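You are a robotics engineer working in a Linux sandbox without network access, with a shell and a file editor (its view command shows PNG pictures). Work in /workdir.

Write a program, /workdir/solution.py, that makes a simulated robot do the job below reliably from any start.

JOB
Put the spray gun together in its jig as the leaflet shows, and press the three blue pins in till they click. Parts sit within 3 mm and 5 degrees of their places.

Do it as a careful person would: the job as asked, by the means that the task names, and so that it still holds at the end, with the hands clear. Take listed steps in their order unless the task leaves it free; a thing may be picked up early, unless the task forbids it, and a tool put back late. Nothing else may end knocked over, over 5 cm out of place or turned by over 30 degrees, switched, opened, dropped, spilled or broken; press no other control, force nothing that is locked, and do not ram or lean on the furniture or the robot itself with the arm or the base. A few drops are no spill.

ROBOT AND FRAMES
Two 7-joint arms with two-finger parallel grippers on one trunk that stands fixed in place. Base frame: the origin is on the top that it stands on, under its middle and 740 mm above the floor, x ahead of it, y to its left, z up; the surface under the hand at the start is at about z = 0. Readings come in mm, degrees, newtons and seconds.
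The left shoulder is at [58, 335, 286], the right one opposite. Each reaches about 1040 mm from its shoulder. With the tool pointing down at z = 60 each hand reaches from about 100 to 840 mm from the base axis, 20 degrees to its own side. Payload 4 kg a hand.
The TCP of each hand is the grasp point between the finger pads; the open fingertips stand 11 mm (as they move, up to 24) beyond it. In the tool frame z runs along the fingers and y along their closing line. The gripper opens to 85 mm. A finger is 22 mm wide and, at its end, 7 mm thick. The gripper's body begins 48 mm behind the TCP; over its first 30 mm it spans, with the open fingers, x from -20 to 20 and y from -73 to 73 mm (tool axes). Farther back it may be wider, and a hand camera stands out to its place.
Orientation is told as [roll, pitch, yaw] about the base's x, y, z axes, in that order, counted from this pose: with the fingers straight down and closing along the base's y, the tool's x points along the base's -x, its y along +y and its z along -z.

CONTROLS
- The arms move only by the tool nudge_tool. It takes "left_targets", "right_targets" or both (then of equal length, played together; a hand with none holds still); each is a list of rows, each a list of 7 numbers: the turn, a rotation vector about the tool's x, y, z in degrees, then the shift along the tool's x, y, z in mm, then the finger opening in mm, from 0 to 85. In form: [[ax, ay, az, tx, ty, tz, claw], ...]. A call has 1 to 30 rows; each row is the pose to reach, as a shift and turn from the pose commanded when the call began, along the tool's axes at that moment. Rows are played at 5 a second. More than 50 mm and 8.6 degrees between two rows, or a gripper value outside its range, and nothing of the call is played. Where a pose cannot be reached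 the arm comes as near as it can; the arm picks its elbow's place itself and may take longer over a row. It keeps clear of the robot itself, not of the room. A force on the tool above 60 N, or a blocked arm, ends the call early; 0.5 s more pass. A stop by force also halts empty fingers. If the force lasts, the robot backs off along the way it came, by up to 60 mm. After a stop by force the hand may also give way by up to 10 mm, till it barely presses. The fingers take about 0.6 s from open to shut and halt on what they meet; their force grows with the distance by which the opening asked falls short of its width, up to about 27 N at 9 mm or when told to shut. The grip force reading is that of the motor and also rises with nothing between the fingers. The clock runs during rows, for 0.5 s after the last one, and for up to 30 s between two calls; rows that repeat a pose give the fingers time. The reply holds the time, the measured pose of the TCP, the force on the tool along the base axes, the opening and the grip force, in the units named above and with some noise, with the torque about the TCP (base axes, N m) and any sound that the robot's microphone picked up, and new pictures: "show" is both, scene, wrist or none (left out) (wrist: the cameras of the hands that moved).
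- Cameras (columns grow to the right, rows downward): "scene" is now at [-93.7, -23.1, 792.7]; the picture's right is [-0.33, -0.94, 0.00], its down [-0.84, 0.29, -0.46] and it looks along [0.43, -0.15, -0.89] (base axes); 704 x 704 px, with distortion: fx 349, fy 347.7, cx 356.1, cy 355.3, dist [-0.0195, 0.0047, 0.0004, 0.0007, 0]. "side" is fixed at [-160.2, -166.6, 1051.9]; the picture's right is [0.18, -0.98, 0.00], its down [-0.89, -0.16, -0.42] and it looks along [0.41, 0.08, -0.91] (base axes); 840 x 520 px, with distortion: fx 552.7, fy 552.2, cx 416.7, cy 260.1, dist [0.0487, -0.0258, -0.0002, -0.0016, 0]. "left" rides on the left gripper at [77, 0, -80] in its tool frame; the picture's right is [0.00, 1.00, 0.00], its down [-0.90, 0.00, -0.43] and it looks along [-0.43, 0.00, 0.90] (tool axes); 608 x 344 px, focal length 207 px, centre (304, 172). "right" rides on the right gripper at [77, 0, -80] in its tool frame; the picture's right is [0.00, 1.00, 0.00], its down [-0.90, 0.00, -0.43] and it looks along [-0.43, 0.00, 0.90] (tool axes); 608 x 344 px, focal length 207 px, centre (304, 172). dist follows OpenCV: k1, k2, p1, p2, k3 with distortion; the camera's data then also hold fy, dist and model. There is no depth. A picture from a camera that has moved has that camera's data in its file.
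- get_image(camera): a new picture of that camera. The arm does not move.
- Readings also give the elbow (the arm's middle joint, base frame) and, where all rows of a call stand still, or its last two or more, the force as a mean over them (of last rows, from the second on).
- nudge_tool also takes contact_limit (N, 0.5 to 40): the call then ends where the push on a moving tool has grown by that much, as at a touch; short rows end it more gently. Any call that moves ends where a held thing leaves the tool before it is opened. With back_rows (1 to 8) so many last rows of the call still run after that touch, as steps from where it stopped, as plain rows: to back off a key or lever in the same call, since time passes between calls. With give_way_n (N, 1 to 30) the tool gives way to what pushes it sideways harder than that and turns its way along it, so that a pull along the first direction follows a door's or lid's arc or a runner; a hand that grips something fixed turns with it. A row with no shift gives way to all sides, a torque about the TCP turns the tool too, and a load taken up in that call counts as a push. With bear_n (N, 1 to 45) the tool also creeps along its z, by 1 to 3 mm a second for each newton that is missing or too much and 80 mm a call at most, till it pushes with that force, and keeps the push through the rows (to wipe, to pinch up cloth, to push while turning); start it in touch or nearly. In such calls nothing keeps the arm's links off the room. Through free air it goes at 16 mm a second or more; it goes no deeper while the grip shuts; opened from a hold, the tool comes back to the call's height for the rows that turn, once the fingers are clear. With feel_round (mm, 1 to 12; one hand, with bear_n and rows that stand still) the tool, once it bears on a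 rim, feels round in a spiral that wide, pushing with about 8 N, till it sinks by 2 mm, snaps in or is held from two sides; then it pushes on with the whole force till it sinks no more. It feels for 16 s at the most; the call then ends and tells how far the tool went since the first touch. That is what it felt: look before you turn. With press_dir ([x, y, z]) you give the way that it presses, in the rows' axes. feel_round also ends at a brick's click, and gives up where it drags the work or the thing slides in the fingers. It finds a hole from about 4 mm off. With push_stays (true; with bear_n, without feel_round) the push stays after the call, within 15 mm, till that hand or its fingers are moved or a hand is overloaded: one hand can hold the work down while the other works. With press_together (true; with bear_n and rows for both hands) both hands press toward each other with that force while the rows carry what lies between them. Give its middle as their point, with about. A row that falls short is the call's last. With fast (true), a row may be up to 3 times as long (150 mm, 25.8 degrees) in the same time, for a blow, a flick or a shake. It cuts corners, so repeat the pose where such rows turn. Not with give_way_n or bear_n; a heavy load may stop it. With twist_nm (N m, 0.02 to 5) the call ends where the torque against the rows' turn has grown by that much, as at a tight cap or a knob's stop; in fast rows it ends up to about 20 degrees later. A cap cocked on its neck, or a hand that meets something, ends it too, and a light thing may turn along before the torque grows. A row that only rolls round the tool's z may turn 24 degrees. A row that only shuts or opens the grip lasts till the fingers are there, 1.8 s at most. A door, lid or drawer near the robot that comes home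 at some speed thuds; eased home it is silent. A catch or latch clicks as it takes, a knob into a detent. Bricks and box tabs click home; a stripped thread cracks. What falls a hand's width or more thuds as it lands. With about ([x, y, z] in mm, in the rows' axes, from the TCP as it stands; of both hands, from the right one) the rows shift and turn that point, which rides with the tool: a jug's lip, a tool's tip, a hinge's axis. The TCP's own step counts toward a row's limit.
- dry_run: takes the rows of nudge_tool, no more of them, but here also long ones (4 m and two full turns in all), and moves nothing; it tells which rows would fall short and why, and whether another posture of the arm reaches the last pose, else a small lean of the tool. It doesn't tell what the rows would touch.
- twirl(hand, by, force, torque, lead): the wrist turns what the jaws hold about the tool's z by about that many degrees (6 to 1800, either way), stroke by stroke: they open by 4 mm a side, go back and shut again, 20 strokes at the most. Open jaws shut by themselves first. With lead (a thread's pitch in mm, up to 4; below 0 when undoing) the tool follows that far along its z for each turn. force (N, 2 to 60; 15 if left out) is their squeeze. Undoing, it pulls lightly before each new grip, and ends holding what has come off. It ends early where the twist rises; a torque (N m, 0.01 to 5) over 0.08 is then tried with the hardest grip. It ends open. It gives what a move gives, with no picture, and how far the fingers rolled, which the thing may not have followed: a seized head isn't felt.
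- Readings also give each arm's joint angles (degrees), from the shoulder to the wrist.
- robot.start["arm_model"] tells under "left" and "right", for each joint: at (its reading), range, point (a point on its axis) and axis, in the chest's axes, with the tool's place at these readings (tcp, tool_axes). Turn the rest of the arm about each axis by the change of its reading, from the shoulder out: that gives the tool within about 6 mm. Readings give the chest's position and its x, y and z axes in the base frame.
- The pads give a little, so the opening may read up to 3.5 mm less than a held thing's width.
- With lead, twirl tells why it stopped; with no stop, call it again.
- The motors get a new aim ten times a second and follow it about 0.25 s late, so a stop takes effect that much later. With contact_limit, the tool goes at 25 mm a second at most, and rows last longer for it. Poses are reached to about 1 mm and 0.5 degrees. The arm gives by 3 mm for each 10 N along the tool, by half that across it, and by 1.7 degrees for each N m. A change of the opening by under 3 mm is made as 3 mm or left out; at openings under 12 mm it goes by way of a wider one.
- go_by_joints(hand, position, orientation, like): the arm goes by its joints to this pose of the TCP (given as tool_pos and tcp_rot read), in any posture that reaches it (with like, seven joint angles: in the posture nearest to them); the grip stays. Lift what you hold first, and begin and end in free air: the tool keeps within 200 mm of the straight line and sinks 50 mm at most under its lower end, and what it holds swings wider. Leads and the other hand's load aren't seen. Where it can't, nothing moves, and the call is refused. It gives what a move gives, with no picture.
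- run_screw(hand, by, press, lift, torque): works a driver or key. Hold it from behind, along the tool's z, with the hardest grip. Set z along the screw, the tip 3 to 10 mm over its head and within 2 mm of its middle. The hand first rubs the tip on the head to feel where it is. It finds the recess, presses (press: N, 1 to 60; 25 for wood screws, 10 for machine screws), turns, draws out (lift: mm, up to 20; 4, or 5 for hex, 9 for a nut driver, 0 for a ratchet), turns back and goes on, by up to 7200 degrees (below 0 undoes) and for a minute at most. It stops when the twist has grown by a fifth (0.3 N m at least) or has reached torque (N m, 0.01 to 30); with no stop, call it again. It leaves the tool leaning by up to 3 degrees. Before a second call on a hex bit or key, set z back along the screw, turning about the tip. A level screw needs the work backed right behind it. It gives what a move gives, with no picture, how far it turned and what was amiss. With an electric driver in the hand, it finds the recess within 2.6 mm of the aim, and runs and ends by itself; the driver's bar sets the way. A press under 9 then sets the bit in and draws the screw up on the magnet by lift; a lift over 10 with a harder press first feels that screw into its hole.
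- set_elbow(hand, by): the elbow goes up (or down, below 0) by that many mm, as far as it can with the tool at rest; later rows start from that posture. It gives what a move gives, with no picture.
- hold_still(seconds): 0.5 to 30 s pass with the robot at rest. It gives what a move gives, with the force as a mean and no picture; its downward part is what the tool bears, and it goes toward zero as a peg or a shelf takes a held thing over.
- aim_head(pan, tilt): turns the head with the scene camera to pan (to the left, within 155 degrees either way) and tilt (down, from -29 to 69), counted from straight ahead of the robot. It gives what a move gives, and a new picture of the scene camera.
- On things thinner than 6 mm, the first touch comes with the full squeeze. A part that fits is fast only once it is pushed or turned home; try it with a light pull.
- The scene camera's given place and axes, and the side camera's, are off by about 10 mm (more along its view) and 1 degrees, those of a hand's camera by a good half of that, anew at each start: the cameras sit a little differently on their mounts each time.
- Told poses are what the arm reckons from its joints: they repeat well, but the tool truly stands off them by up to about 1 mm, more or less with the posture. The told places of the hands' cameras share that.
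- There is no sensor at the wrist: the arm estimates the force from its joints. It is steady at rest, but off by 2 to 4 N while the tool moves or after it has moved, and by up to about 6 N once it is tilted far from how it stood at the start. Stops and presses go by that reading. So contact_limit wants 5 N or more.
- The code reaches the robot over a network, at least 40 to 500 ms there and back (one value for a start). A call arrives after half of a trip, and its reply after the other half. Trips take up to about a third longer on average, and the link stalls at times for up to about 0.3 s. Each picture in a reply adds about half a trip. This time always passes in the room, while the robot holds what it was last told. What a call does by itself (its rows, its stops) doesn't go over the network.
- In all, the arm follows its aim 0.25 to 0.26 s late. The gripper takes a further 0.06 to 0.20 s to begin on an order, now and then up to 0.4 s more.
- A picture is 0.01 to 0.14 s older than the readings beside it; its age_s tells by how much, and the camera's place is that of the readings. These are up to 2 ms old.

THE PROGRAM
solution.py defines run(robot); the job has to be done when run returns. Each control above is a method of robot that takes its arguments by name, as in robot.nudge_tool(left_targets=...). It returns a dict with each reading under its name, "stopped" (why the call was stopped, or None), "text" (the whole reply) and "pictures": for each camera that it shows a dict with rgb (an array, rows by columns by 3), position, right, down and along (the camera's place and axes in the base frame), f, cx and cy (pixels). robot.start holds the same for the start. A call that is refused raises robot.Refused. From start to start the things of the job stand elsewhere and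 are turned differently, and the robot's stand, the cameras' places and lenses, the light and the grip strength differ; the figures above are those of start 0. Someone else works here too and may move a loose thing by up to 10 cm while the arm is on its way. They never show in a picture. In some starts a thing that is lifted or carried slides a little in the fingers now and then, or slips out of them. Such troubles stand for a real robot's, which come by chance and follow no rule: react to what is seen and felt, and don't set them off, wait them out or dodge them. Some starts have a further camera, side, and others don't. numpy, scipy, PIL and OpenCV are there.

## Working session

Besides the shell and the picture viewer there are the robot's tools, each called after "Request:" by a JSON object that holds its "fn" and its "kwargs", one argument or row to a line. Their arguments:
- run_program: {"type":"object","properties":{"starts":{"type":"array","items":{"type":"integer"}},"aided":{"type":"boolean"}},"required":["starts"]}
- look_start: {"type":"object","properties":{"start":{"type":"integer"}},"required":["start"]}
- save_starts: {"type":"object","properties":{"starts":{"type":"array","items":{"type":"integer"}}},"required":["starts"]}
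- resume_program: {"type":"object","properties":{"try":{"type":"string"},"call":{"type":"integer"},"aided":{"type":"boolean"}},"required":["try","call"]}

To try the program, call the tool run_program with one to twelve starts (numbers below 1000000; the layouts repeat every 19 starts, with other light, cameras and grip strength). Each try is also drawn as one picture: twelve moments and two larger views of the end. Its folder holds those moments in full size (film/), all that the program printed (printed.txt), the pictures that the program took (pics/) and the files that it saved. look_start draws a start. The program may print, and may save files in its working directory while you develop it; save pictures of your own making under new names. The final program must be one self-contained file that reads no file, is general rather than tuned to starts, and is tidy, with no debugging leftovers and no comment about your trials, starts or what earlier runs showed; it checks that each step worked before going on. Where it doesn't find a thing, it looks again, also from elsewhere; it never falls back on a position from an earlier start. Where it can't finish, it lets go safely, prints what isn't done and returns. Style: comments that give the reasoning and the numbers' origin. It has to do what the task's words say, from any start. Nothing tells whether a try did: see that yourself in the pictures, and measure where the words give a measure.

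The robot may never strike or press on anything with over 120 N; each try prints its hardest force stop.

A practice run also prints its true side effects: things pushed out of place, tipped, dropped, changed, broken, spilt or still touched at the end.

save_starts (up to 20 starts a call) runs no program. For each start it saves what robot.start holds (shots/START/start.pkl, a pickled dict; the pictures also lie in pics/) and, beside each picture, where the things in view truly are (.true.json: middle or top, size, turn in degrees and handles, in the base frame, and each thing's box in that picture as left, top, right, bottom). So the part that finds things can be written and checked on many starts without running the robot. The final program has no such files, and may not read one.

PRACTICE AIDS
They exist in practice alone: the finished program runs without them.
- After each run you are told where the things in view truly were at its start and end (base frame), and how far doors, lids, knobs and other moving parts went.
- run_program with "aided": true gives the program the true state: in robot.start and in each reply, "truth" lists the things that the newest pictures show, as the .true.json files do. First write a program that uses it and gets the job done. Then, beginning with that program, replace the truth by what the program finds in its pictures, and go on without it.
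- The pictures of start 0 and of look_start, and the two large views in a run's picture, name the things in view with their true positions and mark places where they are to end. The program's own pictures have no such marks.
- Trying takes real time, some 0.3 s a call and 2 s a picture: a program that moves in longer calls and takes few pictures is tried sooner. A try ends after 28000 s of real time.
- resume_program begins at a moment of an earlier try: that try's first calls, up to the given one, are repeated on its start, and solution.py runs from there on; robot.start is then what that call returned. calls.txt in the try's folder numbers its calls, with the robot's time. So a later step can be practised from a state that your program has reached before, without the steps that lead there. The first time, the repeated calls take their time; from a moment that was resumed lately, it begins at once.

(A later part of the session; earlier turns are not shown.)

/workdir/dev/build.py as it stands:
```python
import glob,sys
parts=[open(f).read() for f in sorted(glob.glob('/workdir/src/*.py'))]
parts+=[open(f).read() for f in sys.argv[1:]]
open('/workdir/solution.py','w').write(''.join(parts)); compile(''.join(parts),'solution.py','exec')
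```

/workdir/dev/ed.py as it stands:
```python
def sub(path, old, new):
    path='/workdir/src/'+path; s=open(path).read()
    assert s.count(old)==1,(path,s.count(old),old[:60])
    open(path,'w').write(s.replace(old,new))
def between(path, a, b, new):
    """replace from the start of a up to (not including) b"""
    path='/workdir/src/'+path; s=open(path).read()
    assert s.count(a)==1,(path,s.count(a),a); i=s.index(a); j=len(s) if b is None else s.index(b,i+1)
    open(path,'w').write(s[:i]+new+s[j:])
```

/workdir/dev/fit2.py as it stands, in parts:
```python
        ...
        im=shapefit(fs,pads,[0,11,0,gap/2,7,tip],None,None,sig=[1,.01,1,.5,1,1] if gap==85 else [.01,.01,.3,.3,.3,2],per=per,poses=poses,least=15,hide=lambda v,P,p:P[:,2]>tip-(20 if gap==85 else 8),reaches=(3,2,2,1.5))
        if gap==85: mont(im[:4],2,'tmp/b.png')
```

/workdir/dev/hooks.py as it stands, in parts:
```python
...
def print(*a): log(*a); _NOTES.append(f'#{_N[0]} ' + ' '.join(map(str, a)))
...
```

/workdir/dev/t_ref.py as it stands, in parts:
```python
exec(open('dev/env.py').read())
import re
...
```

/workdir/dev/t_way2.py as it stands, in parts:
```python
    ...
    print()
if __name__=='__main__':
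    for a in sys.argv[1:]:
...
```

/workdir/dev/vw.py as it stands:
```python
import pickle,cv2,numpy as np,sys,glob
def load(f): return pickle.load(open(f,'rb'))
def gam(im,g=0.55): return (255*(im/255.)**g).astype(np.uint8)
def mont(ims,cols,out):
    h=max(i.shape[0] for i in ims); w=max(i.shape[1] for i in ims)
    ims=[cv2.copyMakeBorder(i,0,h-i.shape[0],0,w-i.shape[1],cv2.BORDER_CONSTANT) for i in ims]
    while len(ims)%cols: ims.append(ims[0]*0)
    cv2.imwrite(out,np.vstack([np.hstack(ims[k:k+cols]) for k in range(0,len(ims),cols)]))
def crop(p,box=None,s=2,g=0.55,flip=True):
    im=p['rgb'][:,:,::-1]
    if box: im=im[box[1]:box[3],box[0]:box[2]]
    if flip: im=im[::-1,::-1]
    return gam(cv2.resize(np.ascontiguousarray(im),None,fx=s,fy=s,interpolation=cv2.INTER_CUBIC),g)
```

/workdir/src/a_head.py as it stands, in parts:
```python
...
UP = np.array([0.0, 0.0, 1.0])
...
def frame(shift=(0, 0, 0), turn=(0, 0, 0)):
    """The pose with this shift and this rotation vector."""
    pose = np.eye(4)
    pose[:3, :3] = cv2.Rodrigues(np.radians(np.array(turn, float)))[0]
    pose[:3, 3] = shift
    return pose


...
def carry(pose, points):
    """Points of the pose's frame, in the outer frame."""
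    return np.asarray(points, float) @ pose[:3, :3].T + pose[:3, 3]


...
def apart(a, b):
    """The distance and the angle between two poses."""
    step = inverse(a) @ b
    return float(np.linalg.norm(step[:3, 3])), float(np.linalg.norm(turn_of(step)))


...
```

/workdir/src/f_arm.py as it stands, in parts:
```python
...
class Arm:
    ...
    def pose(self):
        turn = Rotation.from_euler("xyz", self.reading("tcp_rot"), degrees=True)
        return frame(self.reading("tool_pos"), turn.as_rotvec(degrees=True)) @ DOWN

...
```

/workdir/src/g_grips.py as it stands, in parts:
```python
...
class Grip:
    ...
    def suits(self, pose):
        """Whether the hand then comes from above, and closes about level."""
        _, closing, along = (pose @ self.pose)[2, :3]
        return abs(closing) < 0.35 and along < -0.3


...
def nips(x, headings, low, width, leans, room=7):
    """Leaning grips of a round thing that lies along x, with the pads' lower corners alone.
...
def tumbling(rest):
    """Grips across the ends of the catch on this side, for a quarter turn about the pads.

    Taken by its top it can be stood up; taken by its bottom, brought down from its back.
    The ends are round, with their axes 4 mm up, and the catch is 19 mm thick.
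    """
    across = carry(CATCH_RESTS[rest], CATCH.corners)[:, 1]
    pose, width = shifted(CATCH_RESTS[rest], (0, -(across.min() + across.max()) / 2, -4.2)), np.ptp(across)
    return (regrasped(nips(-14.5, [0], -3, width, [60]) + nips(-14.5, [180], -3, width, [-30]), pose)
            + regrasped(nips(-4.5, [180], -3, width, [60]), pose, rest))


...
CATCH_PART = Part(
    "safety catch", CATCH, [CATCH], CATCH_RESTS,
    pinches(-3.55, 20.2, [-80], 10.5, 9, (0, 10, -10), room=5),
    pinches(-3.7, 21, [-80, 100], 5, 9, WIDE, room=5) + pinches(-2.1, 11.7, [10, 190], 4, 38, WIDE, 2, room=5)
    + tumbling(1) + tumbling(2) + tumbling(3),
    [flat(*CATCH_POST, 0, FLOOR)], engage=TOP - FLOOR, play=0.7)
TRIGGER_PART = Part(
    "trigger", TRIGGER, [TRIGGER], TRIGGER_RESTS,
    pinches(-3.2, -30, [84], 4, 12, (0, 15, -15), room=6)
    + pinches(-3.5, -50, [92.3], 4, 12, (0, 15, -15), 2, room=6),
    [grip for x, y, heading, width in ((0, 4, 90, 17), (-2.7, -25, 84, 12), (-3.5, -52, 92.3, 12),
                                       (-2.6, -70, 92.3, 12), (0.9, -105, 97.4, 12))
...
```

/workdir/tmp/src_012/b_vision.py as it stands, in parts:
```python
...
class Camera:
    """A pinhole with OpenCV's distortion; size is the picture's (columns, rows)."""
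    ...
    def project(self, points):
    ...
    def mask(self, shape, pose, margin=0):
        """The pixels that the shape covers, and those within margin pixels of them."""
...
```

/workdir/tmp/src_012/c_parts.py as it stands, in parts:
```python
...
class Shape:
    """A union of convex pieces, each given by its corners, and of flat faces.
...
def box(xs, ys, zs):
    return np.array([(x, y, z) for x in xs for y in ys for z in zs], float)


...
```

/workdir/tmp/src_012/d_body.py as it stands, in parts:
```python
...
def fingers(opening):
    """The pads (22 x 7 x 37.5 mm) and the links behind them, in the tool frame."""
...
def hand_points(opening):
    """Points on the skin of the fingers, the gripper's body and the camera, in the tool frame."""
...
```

View /workdir/tmp/a.png

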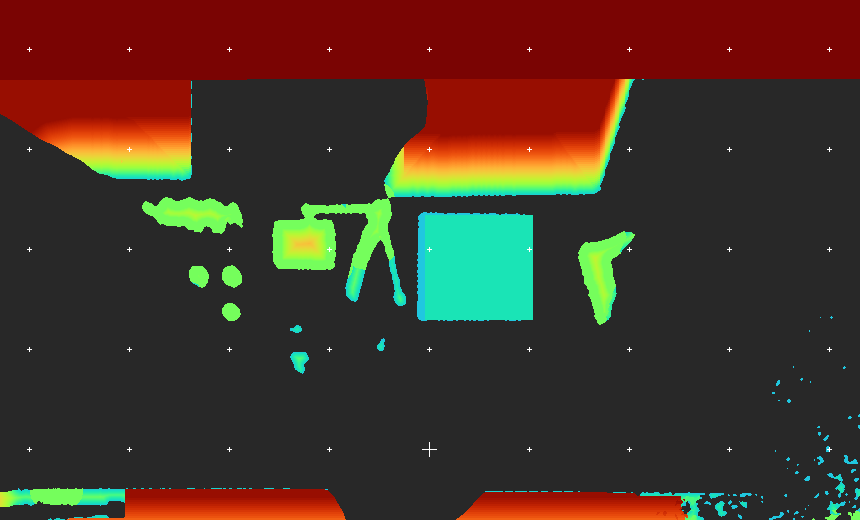

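```bash
cd /workdir; cat > dev/t_tumble.py <<'E'
exec(open('dev/env.py').read())
def views(items, c, s=3.0):
    out=[]
    for T in (frame(c+1e4*UP,(180,0,0)), frame(c+[0,-1e4,0],(-90,0,0)), frame(c+[1e4,0,0],(0,0,90))@frame(turn=(-90,0,0))):
        cam=Camera(T,1e4*s,np.array([110,130]),np.array([220,200])); im=np.full((200,220,3),255,np.uint8)
        for (sh,p),col in zip(items,[(0,160,255),(200,80,80),(80,200,80)]):
            m=cam.mask(sh,p)>0; im[m]=(im[m]*0.4+np.array(col)*0.6).astype(np.uint8)
        if abs(T[2,2])<.5:
            y=int(cam.project(np.array([[c[0],c[1],0.]]))[0,1]); cv2.line(im,(0,y),(220,y),(0,0,0),1)
        out.append(im)
    return np.hstack(out)
if __name__=='__main__':
  rows=[]
  for part in (CATCH_PART,):
    for r,rest in enumerate(part.rests):
        for k,g in enumerate([*part.grips,*part.ferry,*part.passing]):
            if k<3+20: continue
            if g.suits(rest):
                tool=g.tool(rest); low=carry(tool,fingers(g.width).corners)[:,2].min(); low2=carry(tool,hand_points(round(g.opening)))[:,2].min()
                tgt=part.rests[g.rest]; t2=g.tool(tgt); 
                print(part.name,'rest',r,'grip',k,'-> rest',g.rest,'suits there',g.suits(tgt),'w %.1f'%g.width,'lowest %.1f %.1f'%(low,low2),'put lowest %.1f'%carry(t2,hand_points(round(g.opening)))[:,2].min(), 'tilt corr %.1f'%apart(tool,rest@g.pose)[1], 'lean',np.degrees(np.arccos(-tool[2,2])).round(),np.degrees(np.arccos(-t2[2,2])).round())
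                im=np.hstack([views([(part.shape,rest),(fingers(g.width),tool)],carry(rest,part.shape.middle),2.2),views([(part.shape,tgt),(fingers(g.width),t2)],carry(tgt,part.shape.middle),2.2)])
                cv2.putText(im,f'r{r} g{k}->r{g.rest}',(2,12),0,.45,(0,0,255)); rows.append(im)
  cv2.imwrite('tmp/a.png',cv2.resize(np.vstack(rows[:9]),None,fx=.8,fy=.8,interpolation=cv2.INTER_AREA)); cv2.imwrite('tmp/b.png',cv2.resize(np.vstack(rows[9:] or rows),None,fx=.8,fy=.8,interpolation=cv2.INTER_AREA))
E
python3 dev/t_tumble.py
```

```text
safety catch rest 0 grip 23 -> rest 0 suits there True w 37.9 lowest 1.8 3.7 put lowest 3.7 tilt corr 0.0 lean 30.0 30.0
safety catch rest 0 grip 24 -> rest 0 suits there True w 37.9 lowest -2.8 -1.7 put lowest -1.7 tilt corr 0.0 lean 60.0 60.0
safety catch rest 0 grip 26 -> rest 0 suits there True w 37.2 lowest 1.8 3.6 put lowest 3.6 tilt corr 0.0 lean 30.0 30.0
safety catch rest 0 grip 27 -> rest 0 suits there True w 37.2 lowest -2.8 -1.8 put lowest -1.8 tilt corr 0.0 lean 60.0 60.0
safety catch rest 0 grip 29 -> rest 0 suits there True w 27.7 lowest 1.8 3.1 put lowest 3.1 tilt corr 0.0 lean 30.0 30.0
safety catch rest 0 grip 30 -> rest 0 suits there True w 27.7 lowest -2.8 -2.0 put lowest -2.0 tilt corr 0.0 lean 60.0 60.0
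safety catch rest 1 grip 23 -> rest 0 suits there True w 37.9 lowest 1.2 2.3 put lowest 3.7 tilt corr 0.0 lean 60.0 30.0
safety catch rest 1 grip 24 -> rest 0 suits there True w 37.9 lowest 1.2 3.1 put lowest -1.7 tilt corr 0.0 lean 30.0 60.0
safety catch rest 1 grip 25 -> rest 1 suits there True w 37.9 lowest 1.2 2.3 put lowest 2.3 tilt corr 0.0 lean 60.0 60.0
safety catch rest 2 grip 26 -> rest 0 suits there True w 37.2 lowest 1.2 2.2 put lowest 3.6 tilt corr 0.0 lean 60.0 30.0
safety catch rest 2 grip 27 -> rest 0 suits there True w 37.2 lowest 1.2 3.0 put lowest -1.8 tilt corr 0.0 lean 30.0 60.0
safety catch rest 2 grip 28 -> rest 2 suits there True w 37.2 lowest 1.2 2.2 put lowest 2.2 tilt corr 0.0 lean 60.0 60.0
safety catch rest 3 grip 29 -> rest 0 suits there True w 27.7 lowest 1.2 2.0 put lowest 3.1 tilt corr 0.0 lean 60.0 30.0
safety catch rest 3 grip 30 -> rest 0 suits there True w 27.7 lowest 1.2 2.6 put lowest -2.0 tilt corr 0.0 lean 30.0 60.0
safety catch rest 3 grip 31 -> rest 3 suits there True w 27.7 lowest 1.2 2.0 put lowest 2.0 tilt corr 0.0 lean 60.0 60.0
safety catch rest 4 grip 25 -> rest 1 suits there True w 37.9 lowest 1.8 3.7 put lowest 2.3 tilt corr 0.0 lean 30.0 60.0
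safety catch rest 4 grip 28 -> rest 2 suits there True w 37.2 lowest 1.8 3.6 put lowest 2.2 tilt corr 0.0 lean 30.0 60.0
safety catch rest 4 grip 31 -> rest 3 suits there True w 27.7 lowest 1.8 3.1 put lowest 2.0 tilt corr 0.0 lean 30.0 60.0
```

View /workdir/tmp/a.png

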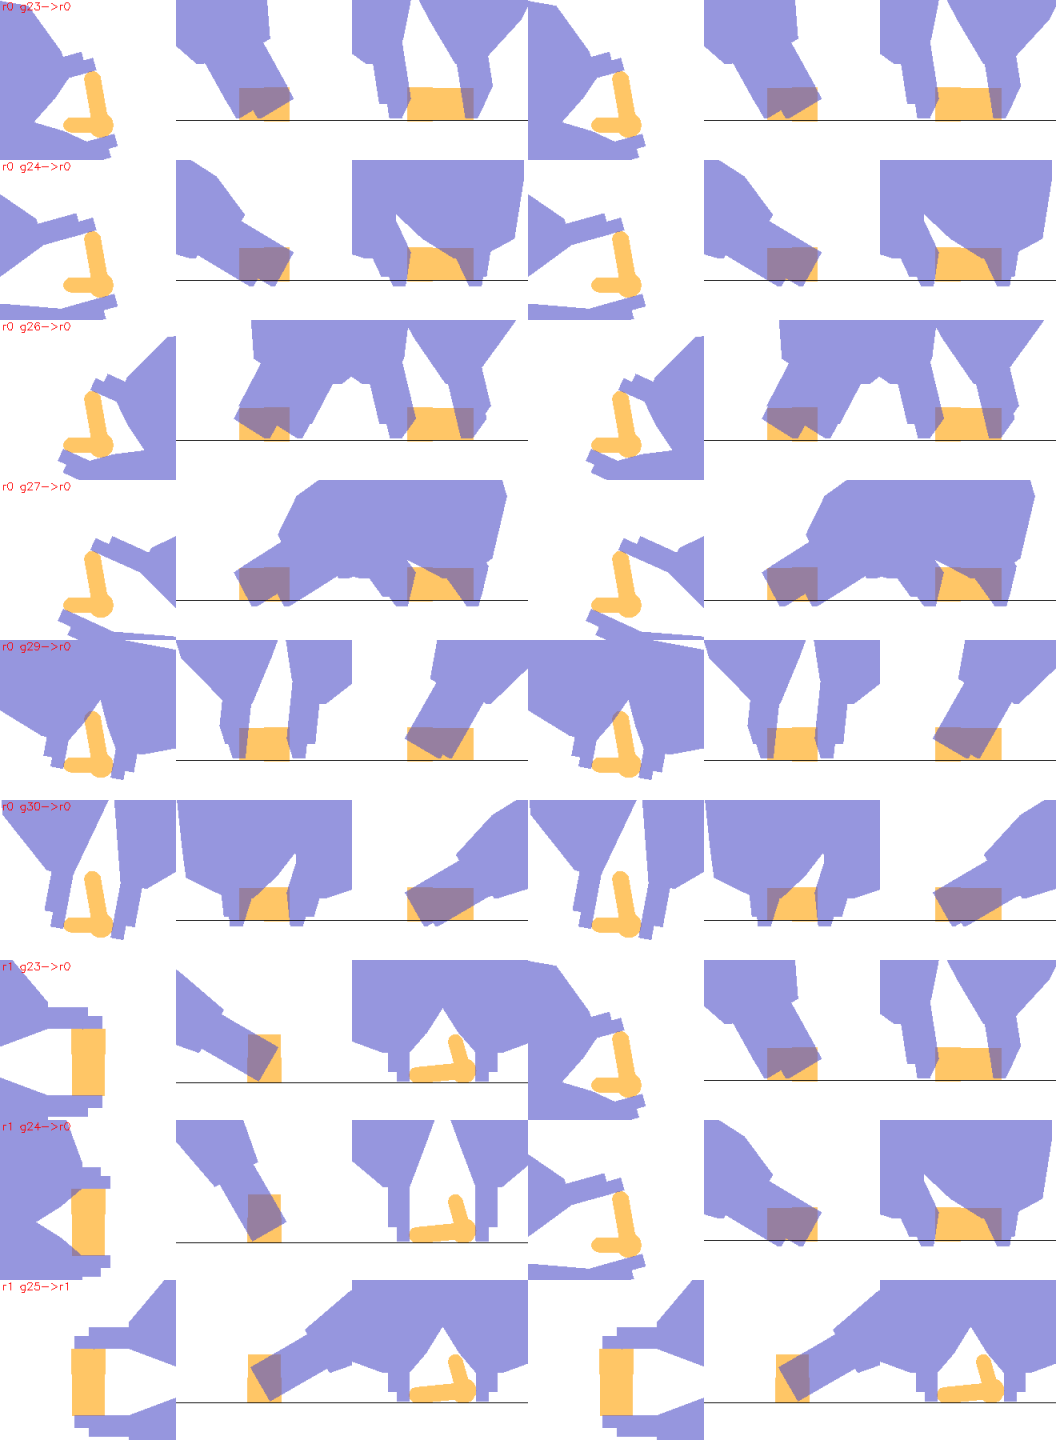

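```bash
cd /workdir; python3 - <<'E'
exec(open('dev/ed.py').read())
sub('src/g_grips.py','nips(-14.5, [180], -3, width, [-30])','nips(-16.5, [180], -3, width, [-30])')
E
cat > tmp/t2.py <<'E'
__name__='x'
exec(open('dev/t_tumble.py').read())
rows=[]; part=TRIGGER_PART
for r,rest in enumerate(part.rests):
    ok=[k for k,g in enumerate([*part.grips,*part.ferry,*part.passing]) if g.suits(rest)]
    print(r, ok)
    for k,g in enumerate(part.passing):
        if g.suits(rest) and k%3==0:
            tool=g.tool(rest); 
            print(r,k,g.rest,g.width,g.pose[:3,3],g.pose[:3,0], carry(tool,fingers(g.width).corners)[:,2].min())
            ahead = (g.pose[1, 3] < -60) * 2 - 1
            print('   takers',[ (h.pose[1,3].round(),h.pose[1,0].round(2)) for h in part.ferry if (h.pose[1, 3] - g.pose[1, 3]) * ahead > 65 and h.pose[1, 0] * ahead > 0.9])
            im=views([(part.shape,rest),(fingers(g.width),tool),(Shape([box((45,95),(-50,50),(-110,-70))]),tool)],carry(rest,part.shape.middle)+30*UP,.8)
            cv2.putText(im,f'r{r} g{k}->r{g.rest}',(2,12),0,.45,(0,0,255)); rows.append(im)
cv2.imwrite('tmp/a.png',np.vstack(rows))
E
python3 tmp/t2.py
```

```text
0 [0, 1, 2, 3, 4, 5, 6, 7, 8, 9, 10, 11, 12, 13, 14, 15, 16, 17, 18, 19, 20, 21, 22, 23, 24, 25, 26, 27, 28, 29, 30, 31, 32, 33, 34, 35, 36, 37, 38, 39, 40, 41, 42, 43, 44, 45, 46, 47, 48, 49, 50, 51, 52, 53, 54, 55]
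1 [56, 57, 58, 59, 60, 61]
1 0 1 19 [ -17.91 -100.03    9.5 ] [ 0. -1. -0.] 3.0
   takers [(np.float64(4.0), np.float64(1.0)), (np.float64(-2.0), np.float64(0.97)), (np.float64(10.0), np.float64(0.97)), (np.float64(-25.0), np.float64(0.99)), (np.float64(-31.0), np.float64(0.96)), (np.float64(-19.0), np.float64(0.96))]
1 3 1 19 [-18.05 -21.03   9.5 ] [-0.  1.  0.] 3.0
   takers [(np.float64(-105.0), np.float64(-0.99)), (np.float64(-99.0), np.float64(-0.96)), (np.float64(-111.0), np.float64(-0.96))]
2 [62, 63, 64, 65, 66, 67]
2 6 2 19 [ 19.09 -99.22   9.5 ] [ 0.04 -1.    0.  ] 3.0000000000000036
   takers [(np.float64(4.0), np.float64(1.0)), (np.float64(-2.0), np.float64(0.97)), (np.float64(10.0), np.float64(0.97)), (np.float64(-25.0), np.float64(0.99)), (np.float64(-31.0), np.float64(0.96)), (np.float64(-19.0), np.float64(0.96))]
2 9 2 19 [ 15.92 -20.27   9.5 ] [-0.04  1.   -0.  ] 3.0000000000000036
   takers [(np.float64(-105.0), np.float64(-0.99)), (np.float64(-99.0), np.float64(-0.96)), (np.float64(-111.0), np.float64(-0.96))]
3 [68, 69, 70, 71, 72, 73]
3 12 3 12 [  -0.3  -100.     -7.86] [ 0. -1. -0.] 3.0
   takers [(np.float64(4.0), np.float64(1.0)), (np.float64(-2.0), np.float64(0.97)), (np.float64(10.0), np.float64(0.97)), (np.float64(-25.0), np.float64(0.99)), (np.float64(-31.0), np.float64(0.96)), (np.float64(-19.0), np.float64(0.96))]
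3 15 3 12 [ -2.2  -21.    -7.86] [-0.  1.  0.] 3.0
   takers [(np.float64(-105.0), np.float64(-0.99)), (np.float64(-99.0), np.float64(-0.96)), (np.float64(-111.0), np.float64(-0.96))]Traceback (most recent call last):
  File "<stdin>", line 2, in <module>
  File "<string>", line 2, in sub
FileNotFoundError: [Errno 2] No such file or directory: '/workdir/src/src/g_grips.py'
```

View /workdir/tmp/a.png

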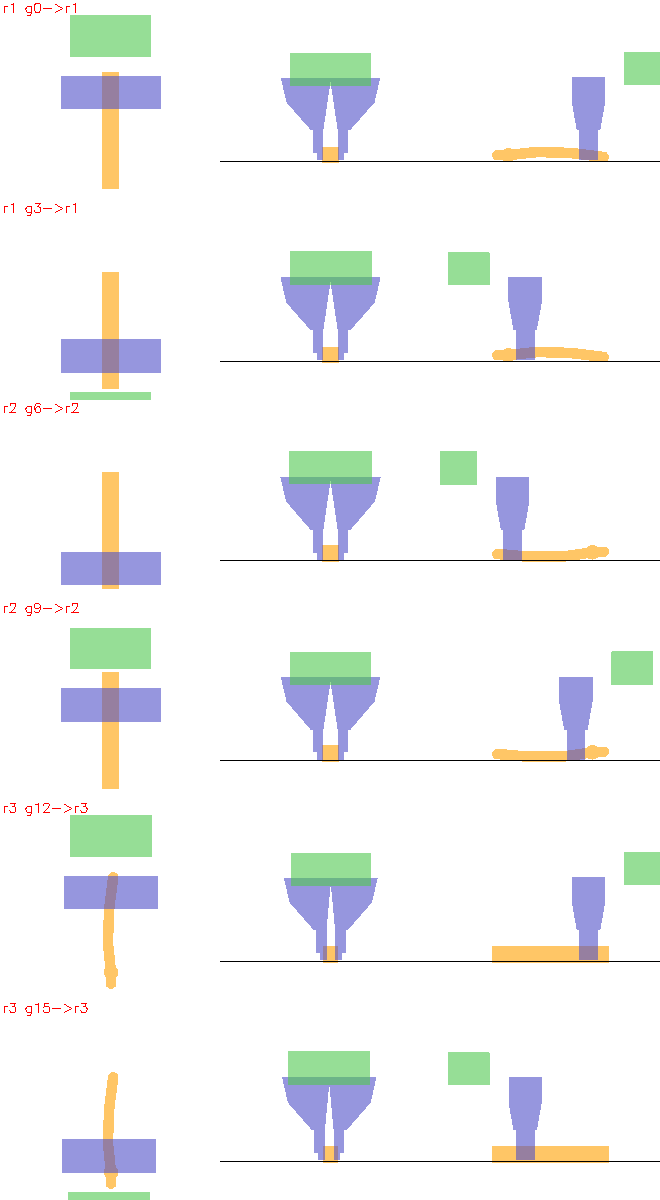

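```bash
cd /workdir; cat dev/ed.py; python3 - <<'E'
exec(open('dev/ed.py').read())
sub('g_grips.py','nips(-14.5, [180], -3, width, [-30])','nips(-16.5, [180], -3, width, [-30])')
E
python3 dev/build.py dev/hooks.py
```

```text
def sub(path, old, new):
    path='/workdir/src/'+path; s=open(path).read()
    assert s.count(old)==1,(path,s.count(old),old[:60])
    open(path,'w').write(s.replace(old,new))
def between(path, a, b, new):
    """replace from the start of a up to (not including) b"""
    path='/workdir/src/'+path; s=open(path).read()
    assert s.count(a)==1,(path,s.count(a),a); i=s.index(a); j=len(s) if b is None else s.index(b,i+1)
    open(path,'w').write(s[:i]+new+s[j:])
```

Request:
{"fn": "run_program", "kwargs": {
  "starts": [13,14,15,16,17,18],
  "aided": true
}}

```text
start 13: the program ran to its end; ended at 1448 s after 478 calls; force stops 0; side effects: none; picture: runs/013_start13/film.png
truly, at the start (base frame, mm): safety catch middle [44.0, -84.0, 10.0], turned -141.0 degrees; trigger middle [196.0, 31.0, 10.0], turned -88.0 degrees; gun valve middle [278.0, 64.0, 10.0], turned -90.0 degrees; gun cover middle [244.0, -521.0, 7.0], turned 177.0 degrees; trigger spring middle [328.0, 126.0, 25.0], turned -85.0 degrees; push pin middle [146.0, 92.0, 6.0], turned -65.0 degrees; push pin middle [147.0, 202.0, 6.0], turned 81.0 degrees; push pin middle [75.0, 75.0, 6.0], turned -35.0 degrees; leaflet middle [503.0, -209.0, 133.0], turned -91.0 degrees; pump manifold middle [340.0, 330.0, 28.0], turned -90.0 degrees; gun shell middle [264.0, -199.0, 20.0], turned -90.0 degrees; parts block middle [306.0, 124.0, 11.0], turned -85.0 degrees; leaflet middle [529.0, 570.0, 133.0], turned -90.0 degrees; plunger seal middle [240.0,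 277.0, 5.0], turned -90.0 degrees; plunger seal middle [240.0, 341.0, 5.0], turned -90.0 degrees; plunger seal middle [240.0, 405.0, 5.0], turned -90.0 degrees
truly, at the end (base frame, mm): safety catch middle [199.0, -228.0, 19.0], turned -98.0 degrees; trigger middle [255.0, -199.0, 20.0], turned -91.0 degrees; gun valve middle [250.0, -178.0, 20.0], turned -90.0 degrees; gun cover middle [265.0, -199.0, 27.0], turned -90.0 degrees; trigger spring middle [321.0, -180.0, 20.0], turned -90.0 degrees; push pin middle [324.0, -126.0, 25.0], turned 97.0 degrees; push pin middle [328.0, -262.0, 25.0], turned 128.0 degrees; push pin middle [-20.0, 139.0, 6.0], turned -60.0 degrees; ceramic plunger middle [240.0, 735.0, 20.0], turned -90.0 degrees; ceramic plunger middle [240.0, 793.0, 20.0], turned -90.0 degrees; ceramic plunger middle [240.0, 851.0, 20.0], turned -90.0 degrees; plunger seal middle [240.0, 405.0, 5.0], turned -90.0 degrees; leaflet middle [529.0, 570.0, 133.0], turned -90.0 degrees; brass ring middle [170.0, 341.0, 5.0], turned -90.0 degrees
the cover doesn't seem to sit right. | #181 Setback: the fingers didn't close on the pin 2. | #211 Setback: pin 2 doesn't click in. | #230 Setback: the fingers didn't close on the pin 3. | #241 Setback: the fingers didn't close on the pin 3. | #247 Setback: the arm finds no free way. | #255 Setback: the fingers didn't close on the pin 3. | #261 Setback: the arm finds no free way. | #269 Setback: the fingers didn't close on the pin 3. | #295 Setback: a move fell short. | #345 Setback: a move fell short. | #400 Setback: a move fell short. | #446 Setback: a move fell short. | #449 Not done: pin 3 [1448s]

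start 14: the program ran to its end; ended at 524 s after 190 calls; force stops 0; side effects: none; picture: runs/013_start14/film.png
truly, at the start (base frame, mm): safety catch middle [396.0, 206.0, 10.0], turned -64.0 degrees; trigger middle [166.0, -6.0, 10.0], turned -68.0 degrees; gun valve middle [327.0, 45.0, 10.0], turned -90.0 degrees; gun cover middle [275.0, -560.0, 7.0], turned 9.0 degrees; trigger spring middle [337.0, 131.0, 25.0], turned -91.0 degrees; push pin middle [72.0, 143.0, 6.0], turned -137.0 degrees; push pin middle [81.0, 93.0, 6.0], turned -180.0 degrees; push pin middle [561.0, 30.0, 6.0], turned -162.0 degrees; pump manifold middle [390.0, 330.0, 28.0], turned -90.0 degrees; leaflet middle [563.0, -228.0, 133.0], turned -86.0 degrees; plunger seal middle [290.0, 277.0, 5.0], turned -90.0 degrees; plunger seal middle [290.0, 341.0, 5.0], turned -90.0 degrees; gun shell middle [314.0, -199.0, 20.0], turned -90.0 degrees; plunger seal middle [290.0, 405.0, 5.0], turned -90.0 degrees; parts block middle [315.0, 131.0, 11.0], turned -91.0 degrees; leaflet middle [579.0, 570.0, 133.0], turned -90.0 degrees
truly, at the end (base frame, mm): safety catch middle [247.0, -226.0, 19.0], turned -91.0 degrees; trigger middle [303.0, -199.0, 20.0], turned -91.0 degrees; gun valve middle [299.0, -177.0, 20.0], turned -91.0 degrees; gun cover middle [314.0, -199.0, 27.0], turned -90.0 degrees; trigger spring middle [369.0, -178.0, 20.0], turned -90.0 degrees; push pin middle [373.0, -126.0, 25.0], turned 154.0 degrees; push pin middle [377.0, -262.0, 25.0], turned 111.0 degrees; push pin middle [247.0, -277.0, 25.0], turned 56.0 degrees; ceramic plunger middle [290.0, 735.0, 20.0], turned -90.0 degrees; ceramic plunger middle [290.0, 793.0, 20.0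], turned -90.0 degrees; ceramic plunger middle [290.0, 851.0, 20.0], turned -90.0 degrees; brass ring middle [220.0, 405.0, 5.0], turned -90.0 degrees; plunger seal middle [290.0, 405.0, 5.0], turned -90.0 degrees
#90 Setback: the cover isn't where it was. | #188 The spray gun is put together. [524s]

start 15: the program ran to its end; ended at 524 s after 181 calls; force stops 0; side effects: none; picture: runs/013_start15/film.png
truly, at the start (base frame, mm): safety catch middle [182.0, 148.0, 10.0], turned -64.0 degrees; trigger middle [262.0, -39.0, 10.0], turned -87.0 degrees; gun valve middle [328.0, 14.0, 10.0], turned -89.0 degrees; gun cover middle [166.0, -515.0, 7.0], turned -20.0 degrees; trigger spring middle [376.0, 70.0, 25.0], turned -86.0 degrees; push pin middle [167.0, 4.0, 6.0], turned 149.0 degrees; push pin middle [113.0, -105.0, 6.0], turned -86.0 degrees; push pin middle [473.0, 145.0, 6.0], turned 177.0 degrees; leaflet middle [569.0, -229.0, 133.0], turned -88.0 degrees; pump manifold middle [390.0, 280.0, 28.0], turned -90.0 degrees; parts block middle [354.0, 69.0, 11.0], turned -86.0 degrees; plunger seal middle [290.0, 227.0, 5.0], turned -90.0 degrees; gun shell middle [314.0, -249.0, 20.0], turned -90.0 degrees; plunger seal middle [290.0, 291.0, 5.0], turned -90.0 degrees; brass ring middle [220.0, 227.0, 5.0], turned -90.0 degrees; plunger seal middle [290.0, 355.0, 5.0], turned -90.0 degrees
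truly, at the end (base frame, mm): safety catch middle [248.0, -276.0, 19.0], turned -90.0 degrees; trigger middle [304.0, -248.0, 20.0], turned -91.0 degrees; gun valve middle [300.0, -227.0, 20.0], turned -90.0 degrees; gun cover middle [315.0, -249.0, 27.0], turned -90.0 degrees; trigger spring middle [370.0, -228.0, 20.0], turned -90.0 degrees; push pin middle [373.0, -175.0, 26.0], turned 133.0 degrees; push pin middle [378.0, -311.0, 25.0], turned -126.0 degrees; push pin middle [248.0, -327.0, 25.0], turned 2.0 degrees; ceramic plunger middle [290.0, 685.0, 20.0], turned -90.0 degrees; ceramic plunger middle [290.0, 743.0, 20.0], turned -90.0 degrees; ceramic plunger middle [290.0, 801.0, 20.0], turned -90.0 degrees; brass ring middle [220.0, 355.0, 5.0], turned -90.0 degrees
#180 The spray gun is put together. [524s]

start 16: the program ran to its end; ended at 278 s after 81 calls; force stops 0; side effects: none; picture: runs/013_start16/film.png
truly, at the start (base frame, mm): safety catch middle [198.0, -173.0, 10.0], turned -65.0 degrees; trigger middle [324.0, -59.0, 10.0], turned -85.0 degrees; gun valve middle [363.0, -5.0, 10.0], turned -86.0 degrees; gun cover middle [353.0, -492.0, 7.0], turned -92.0 degrees; trigger spring middle [352.0, 73.0, 25.0], turned -87.0 degrees; push pin middle [370.0, 183.0, 6.0], turned 35.0 degrees; push pin middle [494.0, -136.0, 6.0], turned -160.0 degrees; push pin middle [160.0, -90.0, 6.0], turned -17.0 degrees; parts block middle [330.0, 72.0, 11.0], turned -87.0 degrees; gun shell middle [364.0, -249.0, 20.0], turned -90.0 degrees; leaflet middle [626.0, -234.0, 133.0], turned -89.0 degrees; pump manifold middle [440.0, 280.0, 28.0], turned -90.0 degrees; plunger seal middle [340.0, 227.0, 5.0], turned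 -90.0 degrees; brass ring middle [270.0, 227.0, 5.0], turned -90.0 degrees; plunger seal middle [340.0, 291.0, 5.0], turned -90.0 degrees; brass ring middle [270.0, 291.0, 5.0], turned -90.0 degrees
truly, at the end (base frame, mm): safety catch middle [256.0, -225.0, 14.0], turned 90.0 degrees; trigger middle [324.0, -59.0, 10.0], turned -85.0 degrees; gun valve middle [363.0, -5.0, 10.0], turned -86.0 degrees; gun cover middle [353.0, -492.0, 7.0], turned -92.0 degrees; trigger spring middle [352.0, 73.0, 25.0], turned -87.0 degrees; push pin middle [370.0, 183.0, 6.0], turned 35.0 degrees; push pin middle [494.0, -136.0, 6.0], turned -160.0 degrees; push pin middle [160.0, -90.0, 6.0], turned -17.0 degrees
 left the tool. | #38 Setback: no hand can take the safety catch as it lies. | #43 Setback: the safety catch isn't where it was. | #48 Setback: no hand can take the safety catch as it lies. | #52 Setback: the safety catch isn't where it was. | #55 Setback: no hand can take the safety catch as it lies. | #57 Setback: no hand can take the safety catch as it lies. | #63 Setback: the safety catch isn't where it was. | #71 Setback: the safety catch isn't where it was. | #79 Setback: the safety catch isn't where it was. | #81 Not done: safety catch, trigger, spring, valve, cover, pin 1, pin 2, pin 3 [278s]

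start 17: the program ran to its end; ended at 815 s after 259 calls; force stops 0; side effects: none; picture: runs/013_start17/film.png
truly, at the start (base frame, mm): safety catch middle [171.0, 49.0, 10.0], turned -69.0 degrees; trigger middle [203.0, -133.0, 10.0], turned -153.0 degrees; gun valve middle [377.0, 45.0, 10.0], turned -90.0 degrees; gun cover middle [279.0, -533.0, 7.0], turned 17.0 degrees; trigger spring middle [364.0, 51.0, 25.0], turned -87.0 degrees; push pin middle [538.0, 42.0, 6.0], turned 50.0 degrees; push pin middle [496.0, 229.0, 6.0], turned 101.0 degrees; push pin middle [444.0, 191.0, 6.0], turned -145.0 degrees; pump manifold middle [440.0, 330.0, 28.0], turned -90.0 degrees; plunger seal middle [340.0, 277.0, 5.0], turned -90.0 degrees; leaflet middle [600.0, -215.0, 133.0], turned -88.0 degrees; parts block middle [342.0, 50.0, 11.0], turned -87.0 degrees; plunger seal middle [340.0, 341.0, 5.0], turned -90.0 degrees; brass ring middle [270.0, 277.0, 5.0], turned -90.0 degrees; gun shell middle [364.0, -199.0, 20.0], turned -90.0 degrees; brass ring middle [270.0, 341.0, 5.0], turned -90.0 degrees
truly, at the end (base frame, mm): safety catch middle [297.0, -227.0, 19.0], turned -90.0 degrees; trigger middle [354.0, -198.0, 20.0], turned -90.0 degrees; gun valve middle [349.0, -178.0, 20.0], turned -90.0 degrees; gun cover middle [364.0, -199.0, 27.0], turned -90.0 degrees; trigger spring middle [419.0, -179.0, 20.0], turned -90.0 degrees; push pin middle [428.0, -261.0, 26.0], turned 99.0 degrees; push pin middle [298.0, -278.0, 26.0], turned 142.0 degrees; push pin middle [422.0, -125.0, 25.0], turned -178.0 degrees; ceramic plunger middle [340.0, 851.0, 20.0], turned -90.0 degrees; brass ring middle [270.0, 405.0, 5.0],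 turned -90.0 degrees; plunger seal middle [340.0, 405.0, 5.0], turned -90.0 degrees
#111 Setback: the fingers met something on their way to the pin 1. | #118 Setback: the fingers met something on their way to the pin 1. | #126 Setback: the fingers met something on their way to the pin 1. | #134 Setback: stopped (left hand): the arm was blocked (forearm on something outside). | #142 Setback: the fingers met something on their way to the pin 1. | #147 Setback: stopped (left hand): the arm was blocked (hand on something outside). | #258 The spray gun is put together. [815s]

start 18: the program ran to its end; ended at 1310 s after 488 calls; force stops 0; side effects: none; picture: runs/013_start18/film.png
truly, at the start (base frame, mm): safety catch middle [244.0, 172.0, 10.0], turned 172.0 degrees; trigger middle [131.0, -26.0, 10.0], turned -98.0 degrees; gun valve middle [277.0, -5.0, 10.0], turned -90.0 degrees; gun cover middle [393.0, -581.0, 7.0], turned -145.0 degrees; trigger spring middle [297.0, 72.0, 25.0], turned -87.0 degrees; push pin middle [106.0, 30.0, 6.0], turned -37.0 degrees; push pin middle [120.0, -245.0, 6.0], turned -86.0 degrees; push pin middle [31.0, -190.0, 6.0], turned 125.0 degrees; leaflet middle [507.0, -200.0, 133.0], turned -88.0 degrees; parts block middle [275.0, 71.0, 11.0], turned -87.0 degrees; gun shell middle [264.0, -249.0, 20.0], turned -90.0 degrees; pump manifold middle [340.0, 280.0, 28.0], turned -90.0 degrees; plunger seal middle [240.0, 227.0, 5.0], turned -90.0 degrees; plunger seal middle [240.0, 291.0, 5.0], turned -90.0 degrees; brass ring middle [170.0, 227.0, 5.0], turned -90.0 degrees
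truly, at the end (base frame, mm): safety catch middle [197.0, -277.0, 19.0], turned -91.0 degrees; trigger middle [253.0, -249.0, 20.0], turned -91.0 degrees; gun valve middle [249.0, -227.0, 20.0], turned -90.0 degrees; gun cover middle [264.0, -249.0, 27.0], turned -90.0 degrees; trigger spring middle [319.0, -229.0, 20.0], turned -90.0 degrees; push pin middle [327.0, -312.0, 25.0], turned 101.0 degrees; push pin middle [323.0, -176.0, 25.0], turned 113.0 degrees; push pin middle [-17.0, -140.0, 5.0], turned 15.0 degrees; gun shell middle [264.0, -249.0, 20.0], turned -90.0 degrees; parts block middle [275.0, 71.0, 11.0], turned -87.0 degrees; brass ring middle [170.0, 227.0, 5.0], turned -90.0 degrees
4 Setback: the valve doesn't seem to sit right. | #128 Setback: a move fell short. | #141 Setback: a move fell short. | #182 Setback: the pin 2 slipped out of the fingers. | #228 Setback: the pin 2 doesn't go down to its place. | #269 Setback: a move fell short. | #322 Setback: a move fell short. | #373 Setback: a move fell short. | #377 Setback: a move fell short. | #381 Setback: a move fell short. | #385 Setback: a move fell short. | #389 Setback: a move fell short. | #393 Setback: a move fell short. | #397 Setback: a move fell short. | #401 Setback: a move fell short. | #402 Not done: pin 3 [1310s]
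```

```bash
cd /workdir; cat dev/lg.py; python3 dev/lg.py 13_16 8 60 | cut -c1-200
```

```text
# lg.py RUN from to [min share]: compact log between two call numbers
import sys,re,glob
k=sys.argv[1].split('_'); run=sorted(glob.glob(f'/workdir/runs/{int(k[0]):03d}_start'+(k[1] if len(k)>1 else '*')))[0]
a,b=int(sys.argv[2]),int(sys.argv[3]); least=float(sys.argv[4]) if len(sys.argv)>4 else 0.42; n=0
for l in open(run+'/log.txt'):
    m=re.match(r'\s+#(\d+) ',l)
    if m: n=int(m[1])
    m=re.match(r'\s+(fit|blob) v(\d+)',l)
    if m: n=int(m[2])
    if a<=n<=b:
        if l.startswith('    fit') and ('PLATE' in l or float(l.split()[-1].split('/')[0])<least): continue
        print(re.sub(r'\s+',' ',l.strip()).replace('-0.','0.').replace('-0,','0,').replace('-0)','0)')[:140])
#8 40s r go (427.0,-172.2,95.2|120,0,25) q[65,36,34,114,9,38,-103]
#10 44s r go (427.5,-214.9,92.5|154,0,25) q[20,28,-19,131,75,32,-130]
#11 47s r go (427.1,-257.8,89.6|189,0,25) q[-29,36,-57,141,108,34,-110]
#12 54s r go (427.2,-321.5,84.7|240,0,25) q[-64,53,-70,128,57,30,19]
#14 58s r go (366.6,-281.1,95.0|-90,0,25) q[-58,45,-62,128,26,32,70]
#16 68s r go (230.3,-171.8,73.1|0,0,25) q[2,38,-36,125,10,45,136]
fit v17 CATCH [0.5 0.3 0. 0. 0. 0.1] 0.97/64
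fit v17 CATCH [ 0.5 0.3 0. 0. 0. -7.1] 0.54/65
options (190.6,-184.2,0.0|[ 0. 0. -64.4]) 0 rD1:5.0 lD0:7.8 lD2:9.0 lD1:9.3
#18 72s r go (213.1,-168.2,80.6|36,0,10) q[11,29,-44,135,29,37,137]
fit v19 CATCH [0.1 0.4 0. 0. 0. 0.1] 0.95/66
#20 77s r nu (210.6,-169.7,35.6|36,0,10) gap 18.9 F[-1, 0, 2]
#21 78s r nu (210.8,-169.7,35.8|36,0,10) gap 8.7 F[-1, 0, 2]
#22 80s r nu (210.3,-169.8,84.3|36,0,10) gap 8.7 F[0, 0, 0] off[0.7 0.3 0.2]
TRUTH safety catch [197, -173, 58, -65, 1]
#23 82s r go (271.9,-218.4,83.4|22,0,10) q[-6,30,-42,132,28,39,144] stopped (right hand): the held thing left the tool; the commanded pose i
TRUTH safety catch [256, -225, 14, 90, 94]
TRAVEL FAILED 22 (309.5,-279.0,83.8|10,0,10) stopped (right hand): the held thing left the tool
Setback: stopped (right hand): the held thing left the tool.
#24 84s r nu (271.6,-217.6,83.2|22,0,10) gap 5.9 F[-1, 1, 1]
#25 87s r nu (274.3,-216.4,128.7|22,0,10) gap 85.2 F[-1, 0, -1]
===== safety catch at call 25
options (265.9,-230.0,0.0|[0. 0. 0.]) 120 lD0:8.1 lD1:9.4 lD2:9.9 rD1:12.2
#26 101s r go (172.8,-640.0,339.6|20,0,0) q[-136,18,-84,96,18,83,-111]
#27 107s l go (287.8,167.7,238.3|179,-3,-2) q[112,19,94,118,-17,68,-9]
#28 113s l go (380.8,-219.3,155.3|60,0,25) q[54,46,11,72,-37,61,91]
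#30 122s l go (330.2,-158.2,94.8|180,0,25) q[99,48,42,93,-10,38,-63]
#32 128s l go (435.8,-192.1,90.7|-60,0,-5) q[70,56,36,65,-34,64,-154]
#34 136s l go (385.7,-206.9,93.4|158,9,4) q[50,50,-11,73,4,50,-37]
#35 139s l go (364.6,-213.7,94.7|90,0,25) q[31,50,-39,90,31,29,12]
#37 142s l go (258.9,-183.6,73.1|90,0,25) q[42,43,-30,108,37,14,-6]
fit v38 CATCH [0.9 0. 0. 0. 0. 0.6] 0.43/60
fit v38 CATCH [ 0.7 0.5 0. 0. 0. 0.8] 0.69/72
fit v38 CATCH [ 1.1 0.1 0. 0. 0. 0.8] 0.63/70
fit v38 CATCH [ 0.1 0.5 0. 0. 0. 0.9] 0.65/68
options (249.2,-210.1,7.1|[ 79.4 71.5 -95.8]) 0 rD0:inf rD1:inf lD0:inf lD1:inf
Setback: no hand can take the safety catch as it lies.
===== safety catch at call 38
options (249.2,-210.1,7.1|[ 79.4 71.5 -95.8]) 120 rD0:inf rD1:inf lD0:inf lD1:inf
#39 146s l go (258.3,-189.5,74.6|90,0,25) q[42,43,-31,107,37,14,-6]
fit v40 CATCH [ 0.5 0.2 0. 0. 0. 0.8] 0.64/70
fit v40 CATCH [0.1 0.2 0. 0. 0. 2.5] 0.70/71
fit v40 CATCH [0.3 0.1 0. 0. 0. 2.5] 0.72/57
fit v40 CATCH [-1.8 2.1 0. 0. 0. 2.5] 0.42/59
options (245.5,-230.3,19.5|[-89.6 -37.6 -65.9]) 0 lF27:18.7 rF27:21.4 rD0:inf rD1:inf
#41 151s l go (260.2,-196.2,71.2|161,0,1) q[63,48,-12,79,12,53,-59]
#42 155s l go (262.7,-205.7,68.6|250,0,-30) q[48,44,-14,102,-40,22,-90]
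Setback: the safety catch isn't where it was.
===== safety catch at call 43
options (245.5,-230.3,19.5|[-89.6 -37.6 -65.9]) 120 rF27:21.2 lF27:21.5 rD0:inf rD1:inf
#44 159s l go (248.3,-71.9,111.8|236,0,-25) q[72,33,33,115,-60,51,-53]
#45 165s l go (201.5,372.7,254.1|189,0,-9) q[84,30,134,129,-14,80,50]
#46 169s l go (172.9,640.3,340.3|160,0,0) q[7,14,96,99,-14,83,111]
#47 179s r go (290.6,-224.4,72.0|0,0,25) q[55,47,58,121,-41,68,-149]
fit v48 CATCH [ 0.6 0.6 0. 0. 0. 0.2] 0.68/73
fit v48 CATCH [0.2 0.4 0. 0. 0. 2.8] 0.66/70
fit v48 CATCH [0.3 0.1 0. 0. 0. 3. ] 0.64/61
options (249.1,-211.0,7.1|[ 79. 71.7 -95.4]) 0 rD0:inf rD1:inf lD0:inf lD1:inf
Setback: no hand can take the safety catch as it lies.
===== safety catch at call 48
options (249.1,-211.0,7.1|[ 79. 71.7 -95.4]) 120 rD0:inf rD1:inf lD0:inf lD1:inf
#49 182s r go (292.5,-224.7,74.1|0,0,25) q[55,46,58,120,-40,68,-150]
fit v50 CATCH [ 0.5 0.1 0. 0. 0. -1.3] 0.57/77
fit v50 CATCH [0.1 0.3 0. 0. 0. 2.9] 0.64/75
fit v50 CATCH [0.4 0.1 0. 0. 0. 3.7] 0.66/56
options (245.4,-231.1,19.5|[-89.4 -37.8 -65.7]) 0 rF27:18.4 lF27:24.7 rD0:inf rD1:inf
#51 192s r go (262.1,-206.5,68.5|250,0,-30) q[26,40,-29,120,32,59,-9]
Setback: the safety catch isn't where it was.
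===== safety catch at call 52
options (245.4,-231.1,19.5|[-89.4 -37.8 -65.7]) 120 rF27:21.2 lF27:24.5 rD0:inf rD1:inf
#53 197s r go (276.5,-228.4,70.7|-62,0,3) q[-13,28,-44,141,42,24,50]
#54 201s r go (285.9,-242.1,72.0|-30,0,25) q[-35,49,-58,125,29,48,108]
fit v55 CATCH [0.4 0.5 0. 0. 0. 1.1] 0.69/74
fit v55 CATCH [0. 0.4 0. 0. 0. 2.3] 0.63/73
fit v55 CATCH [0.2 0. 0. 0. 0. 3. ] 0.64/64
options (249.0,-211.8,7.1|[ 79.1 71.6 -95.6]) 0 rD0:inf rD1:inf lD0:inf lD1:inf
Setback: no hand can take the safety catch as it lies.
===== safety catch at call 55
options (249.0,-211.8,7.1|[ 79.1 71.6 -95.6]) 120 rD0:inf rD1:inf lD0:inf lD1:inf
#56 206s r go (287.8,-242.3,74.4|-30,0,25) q[-22,38,-36,125,7,44,133]
fit v57 CATCH [ 0.6 0.6 0. 0. 0. 1. ] 0.64/73
fit v57 CATCH [0. 0.6 0. 0. 0. 2.2] 0.66/68
fit v57 CATCH [0.3 0.1 0. 0. 0. 4.3] 0.64/59
options (248.7,-211.6,7.1|[ 79.3 71.6 -95.7]) 0 rD0:inf rD1:inf lD0:inf lD1:inf
Setback: no hand can take the safety catch as it lies.
===== safety catch at call 57
options (248.7,-211.6,7.1|[ 79.3 71.6 -95.7]) 120 rD0:inf rD1:inf lD0:inf lD1:inf
#58 209s r go (287.6,-242.4,74.3|-30,0,25) q[-22,38,-36,125,7,44,133]
fit v59 CATCH [ 0.6 0.2 0. 0. 0. 0.2] 0.61/71
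fit v59 CATCH [ 0. 0.5 0. 0. 0. 2.4] 0.69/68
fit v59 CATCH [0.2 0.1 0. 0. 0. 1.7] 0.66/59
options (245.2,-231.2,19.5|[-89.7 -37.5 -66. ]) 0 rF27:21.3 lF27:24.7 rD0:inf rD1:inf
#60 214s r go (277.2,-228.7,71.8|-62,0,3) q[19,20,-2,142,-6,18,103]
```

```bash
cd /workdir; cat dev/show.py; python3 dev/show.py 13_16 38:2c 43:2c 48:2c 55:2c
```

```text
# show.py RUN  vN[:scale] ... : pictures with the last fit of each shape drawn in; "c" suffix crops
exec(open('dev/env.py').read())
run=rundir(sys.argv[1]); fits=load(run+"/fits.pkl"); ims=[]
for a in sys.argv[2:]:
    c=a.endswith('c'); a=a.rstrip('c'); n,s=(a.split(':')+['1.5'])[:2]; n=int(n); v=getview(run,n); items={}
    for F in fits:
        for k,name,pose in F:
            if k==n and name in globals() and not(c and name in('SHELL','PLATE','GUN')): items[name]=(globals()[name],pose)
    if items: im=draw(v,list(items.values()),float(s),pad=25,whole=not c)
    else: im=gam(cv2.resize(np.uint8(np.clip(v.rgb[...,::-1],0,255)),None,fx=float(s),fy=float(s),interpolation=cv2.INTER_CUBIC),.6)
    if not c:
        cs,_=cv2.findContours(cv2.resize(v.hidden,im.shape[1::-1],interpolation=cv2.INTER_NEAREST),cv2.RETR_LIST,cv2.CHAIN_APPROX_SIMPLE); cv2.drawContours(im,cs,-1,(0,140,255),1)
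    if v.d['tool'] is not None: im=np.ascontiguousarray(im[::-1,::-1])
    cv2.putText(im,str(n),(4,16),0,.6,(0,0,255),2); ims.append(im)
mont(ims,max(1,min(len(ims),1900//max(i.shape[1] for i in ims))),'tmp/a.png')
```

View /workdir/tmp/a.png

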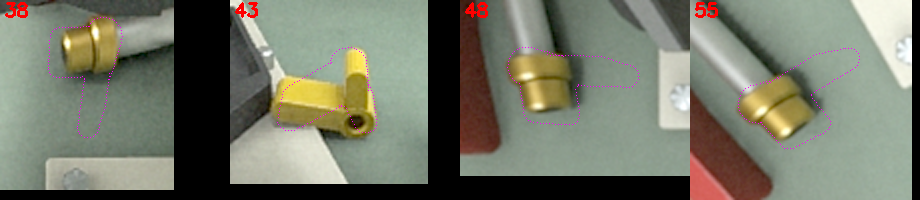

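```bash
cd /workdir; python3 dev/show.py 13_16 38:1.5 43:1.5 48:1.5 55:1.5
```

```text
(no output)
```

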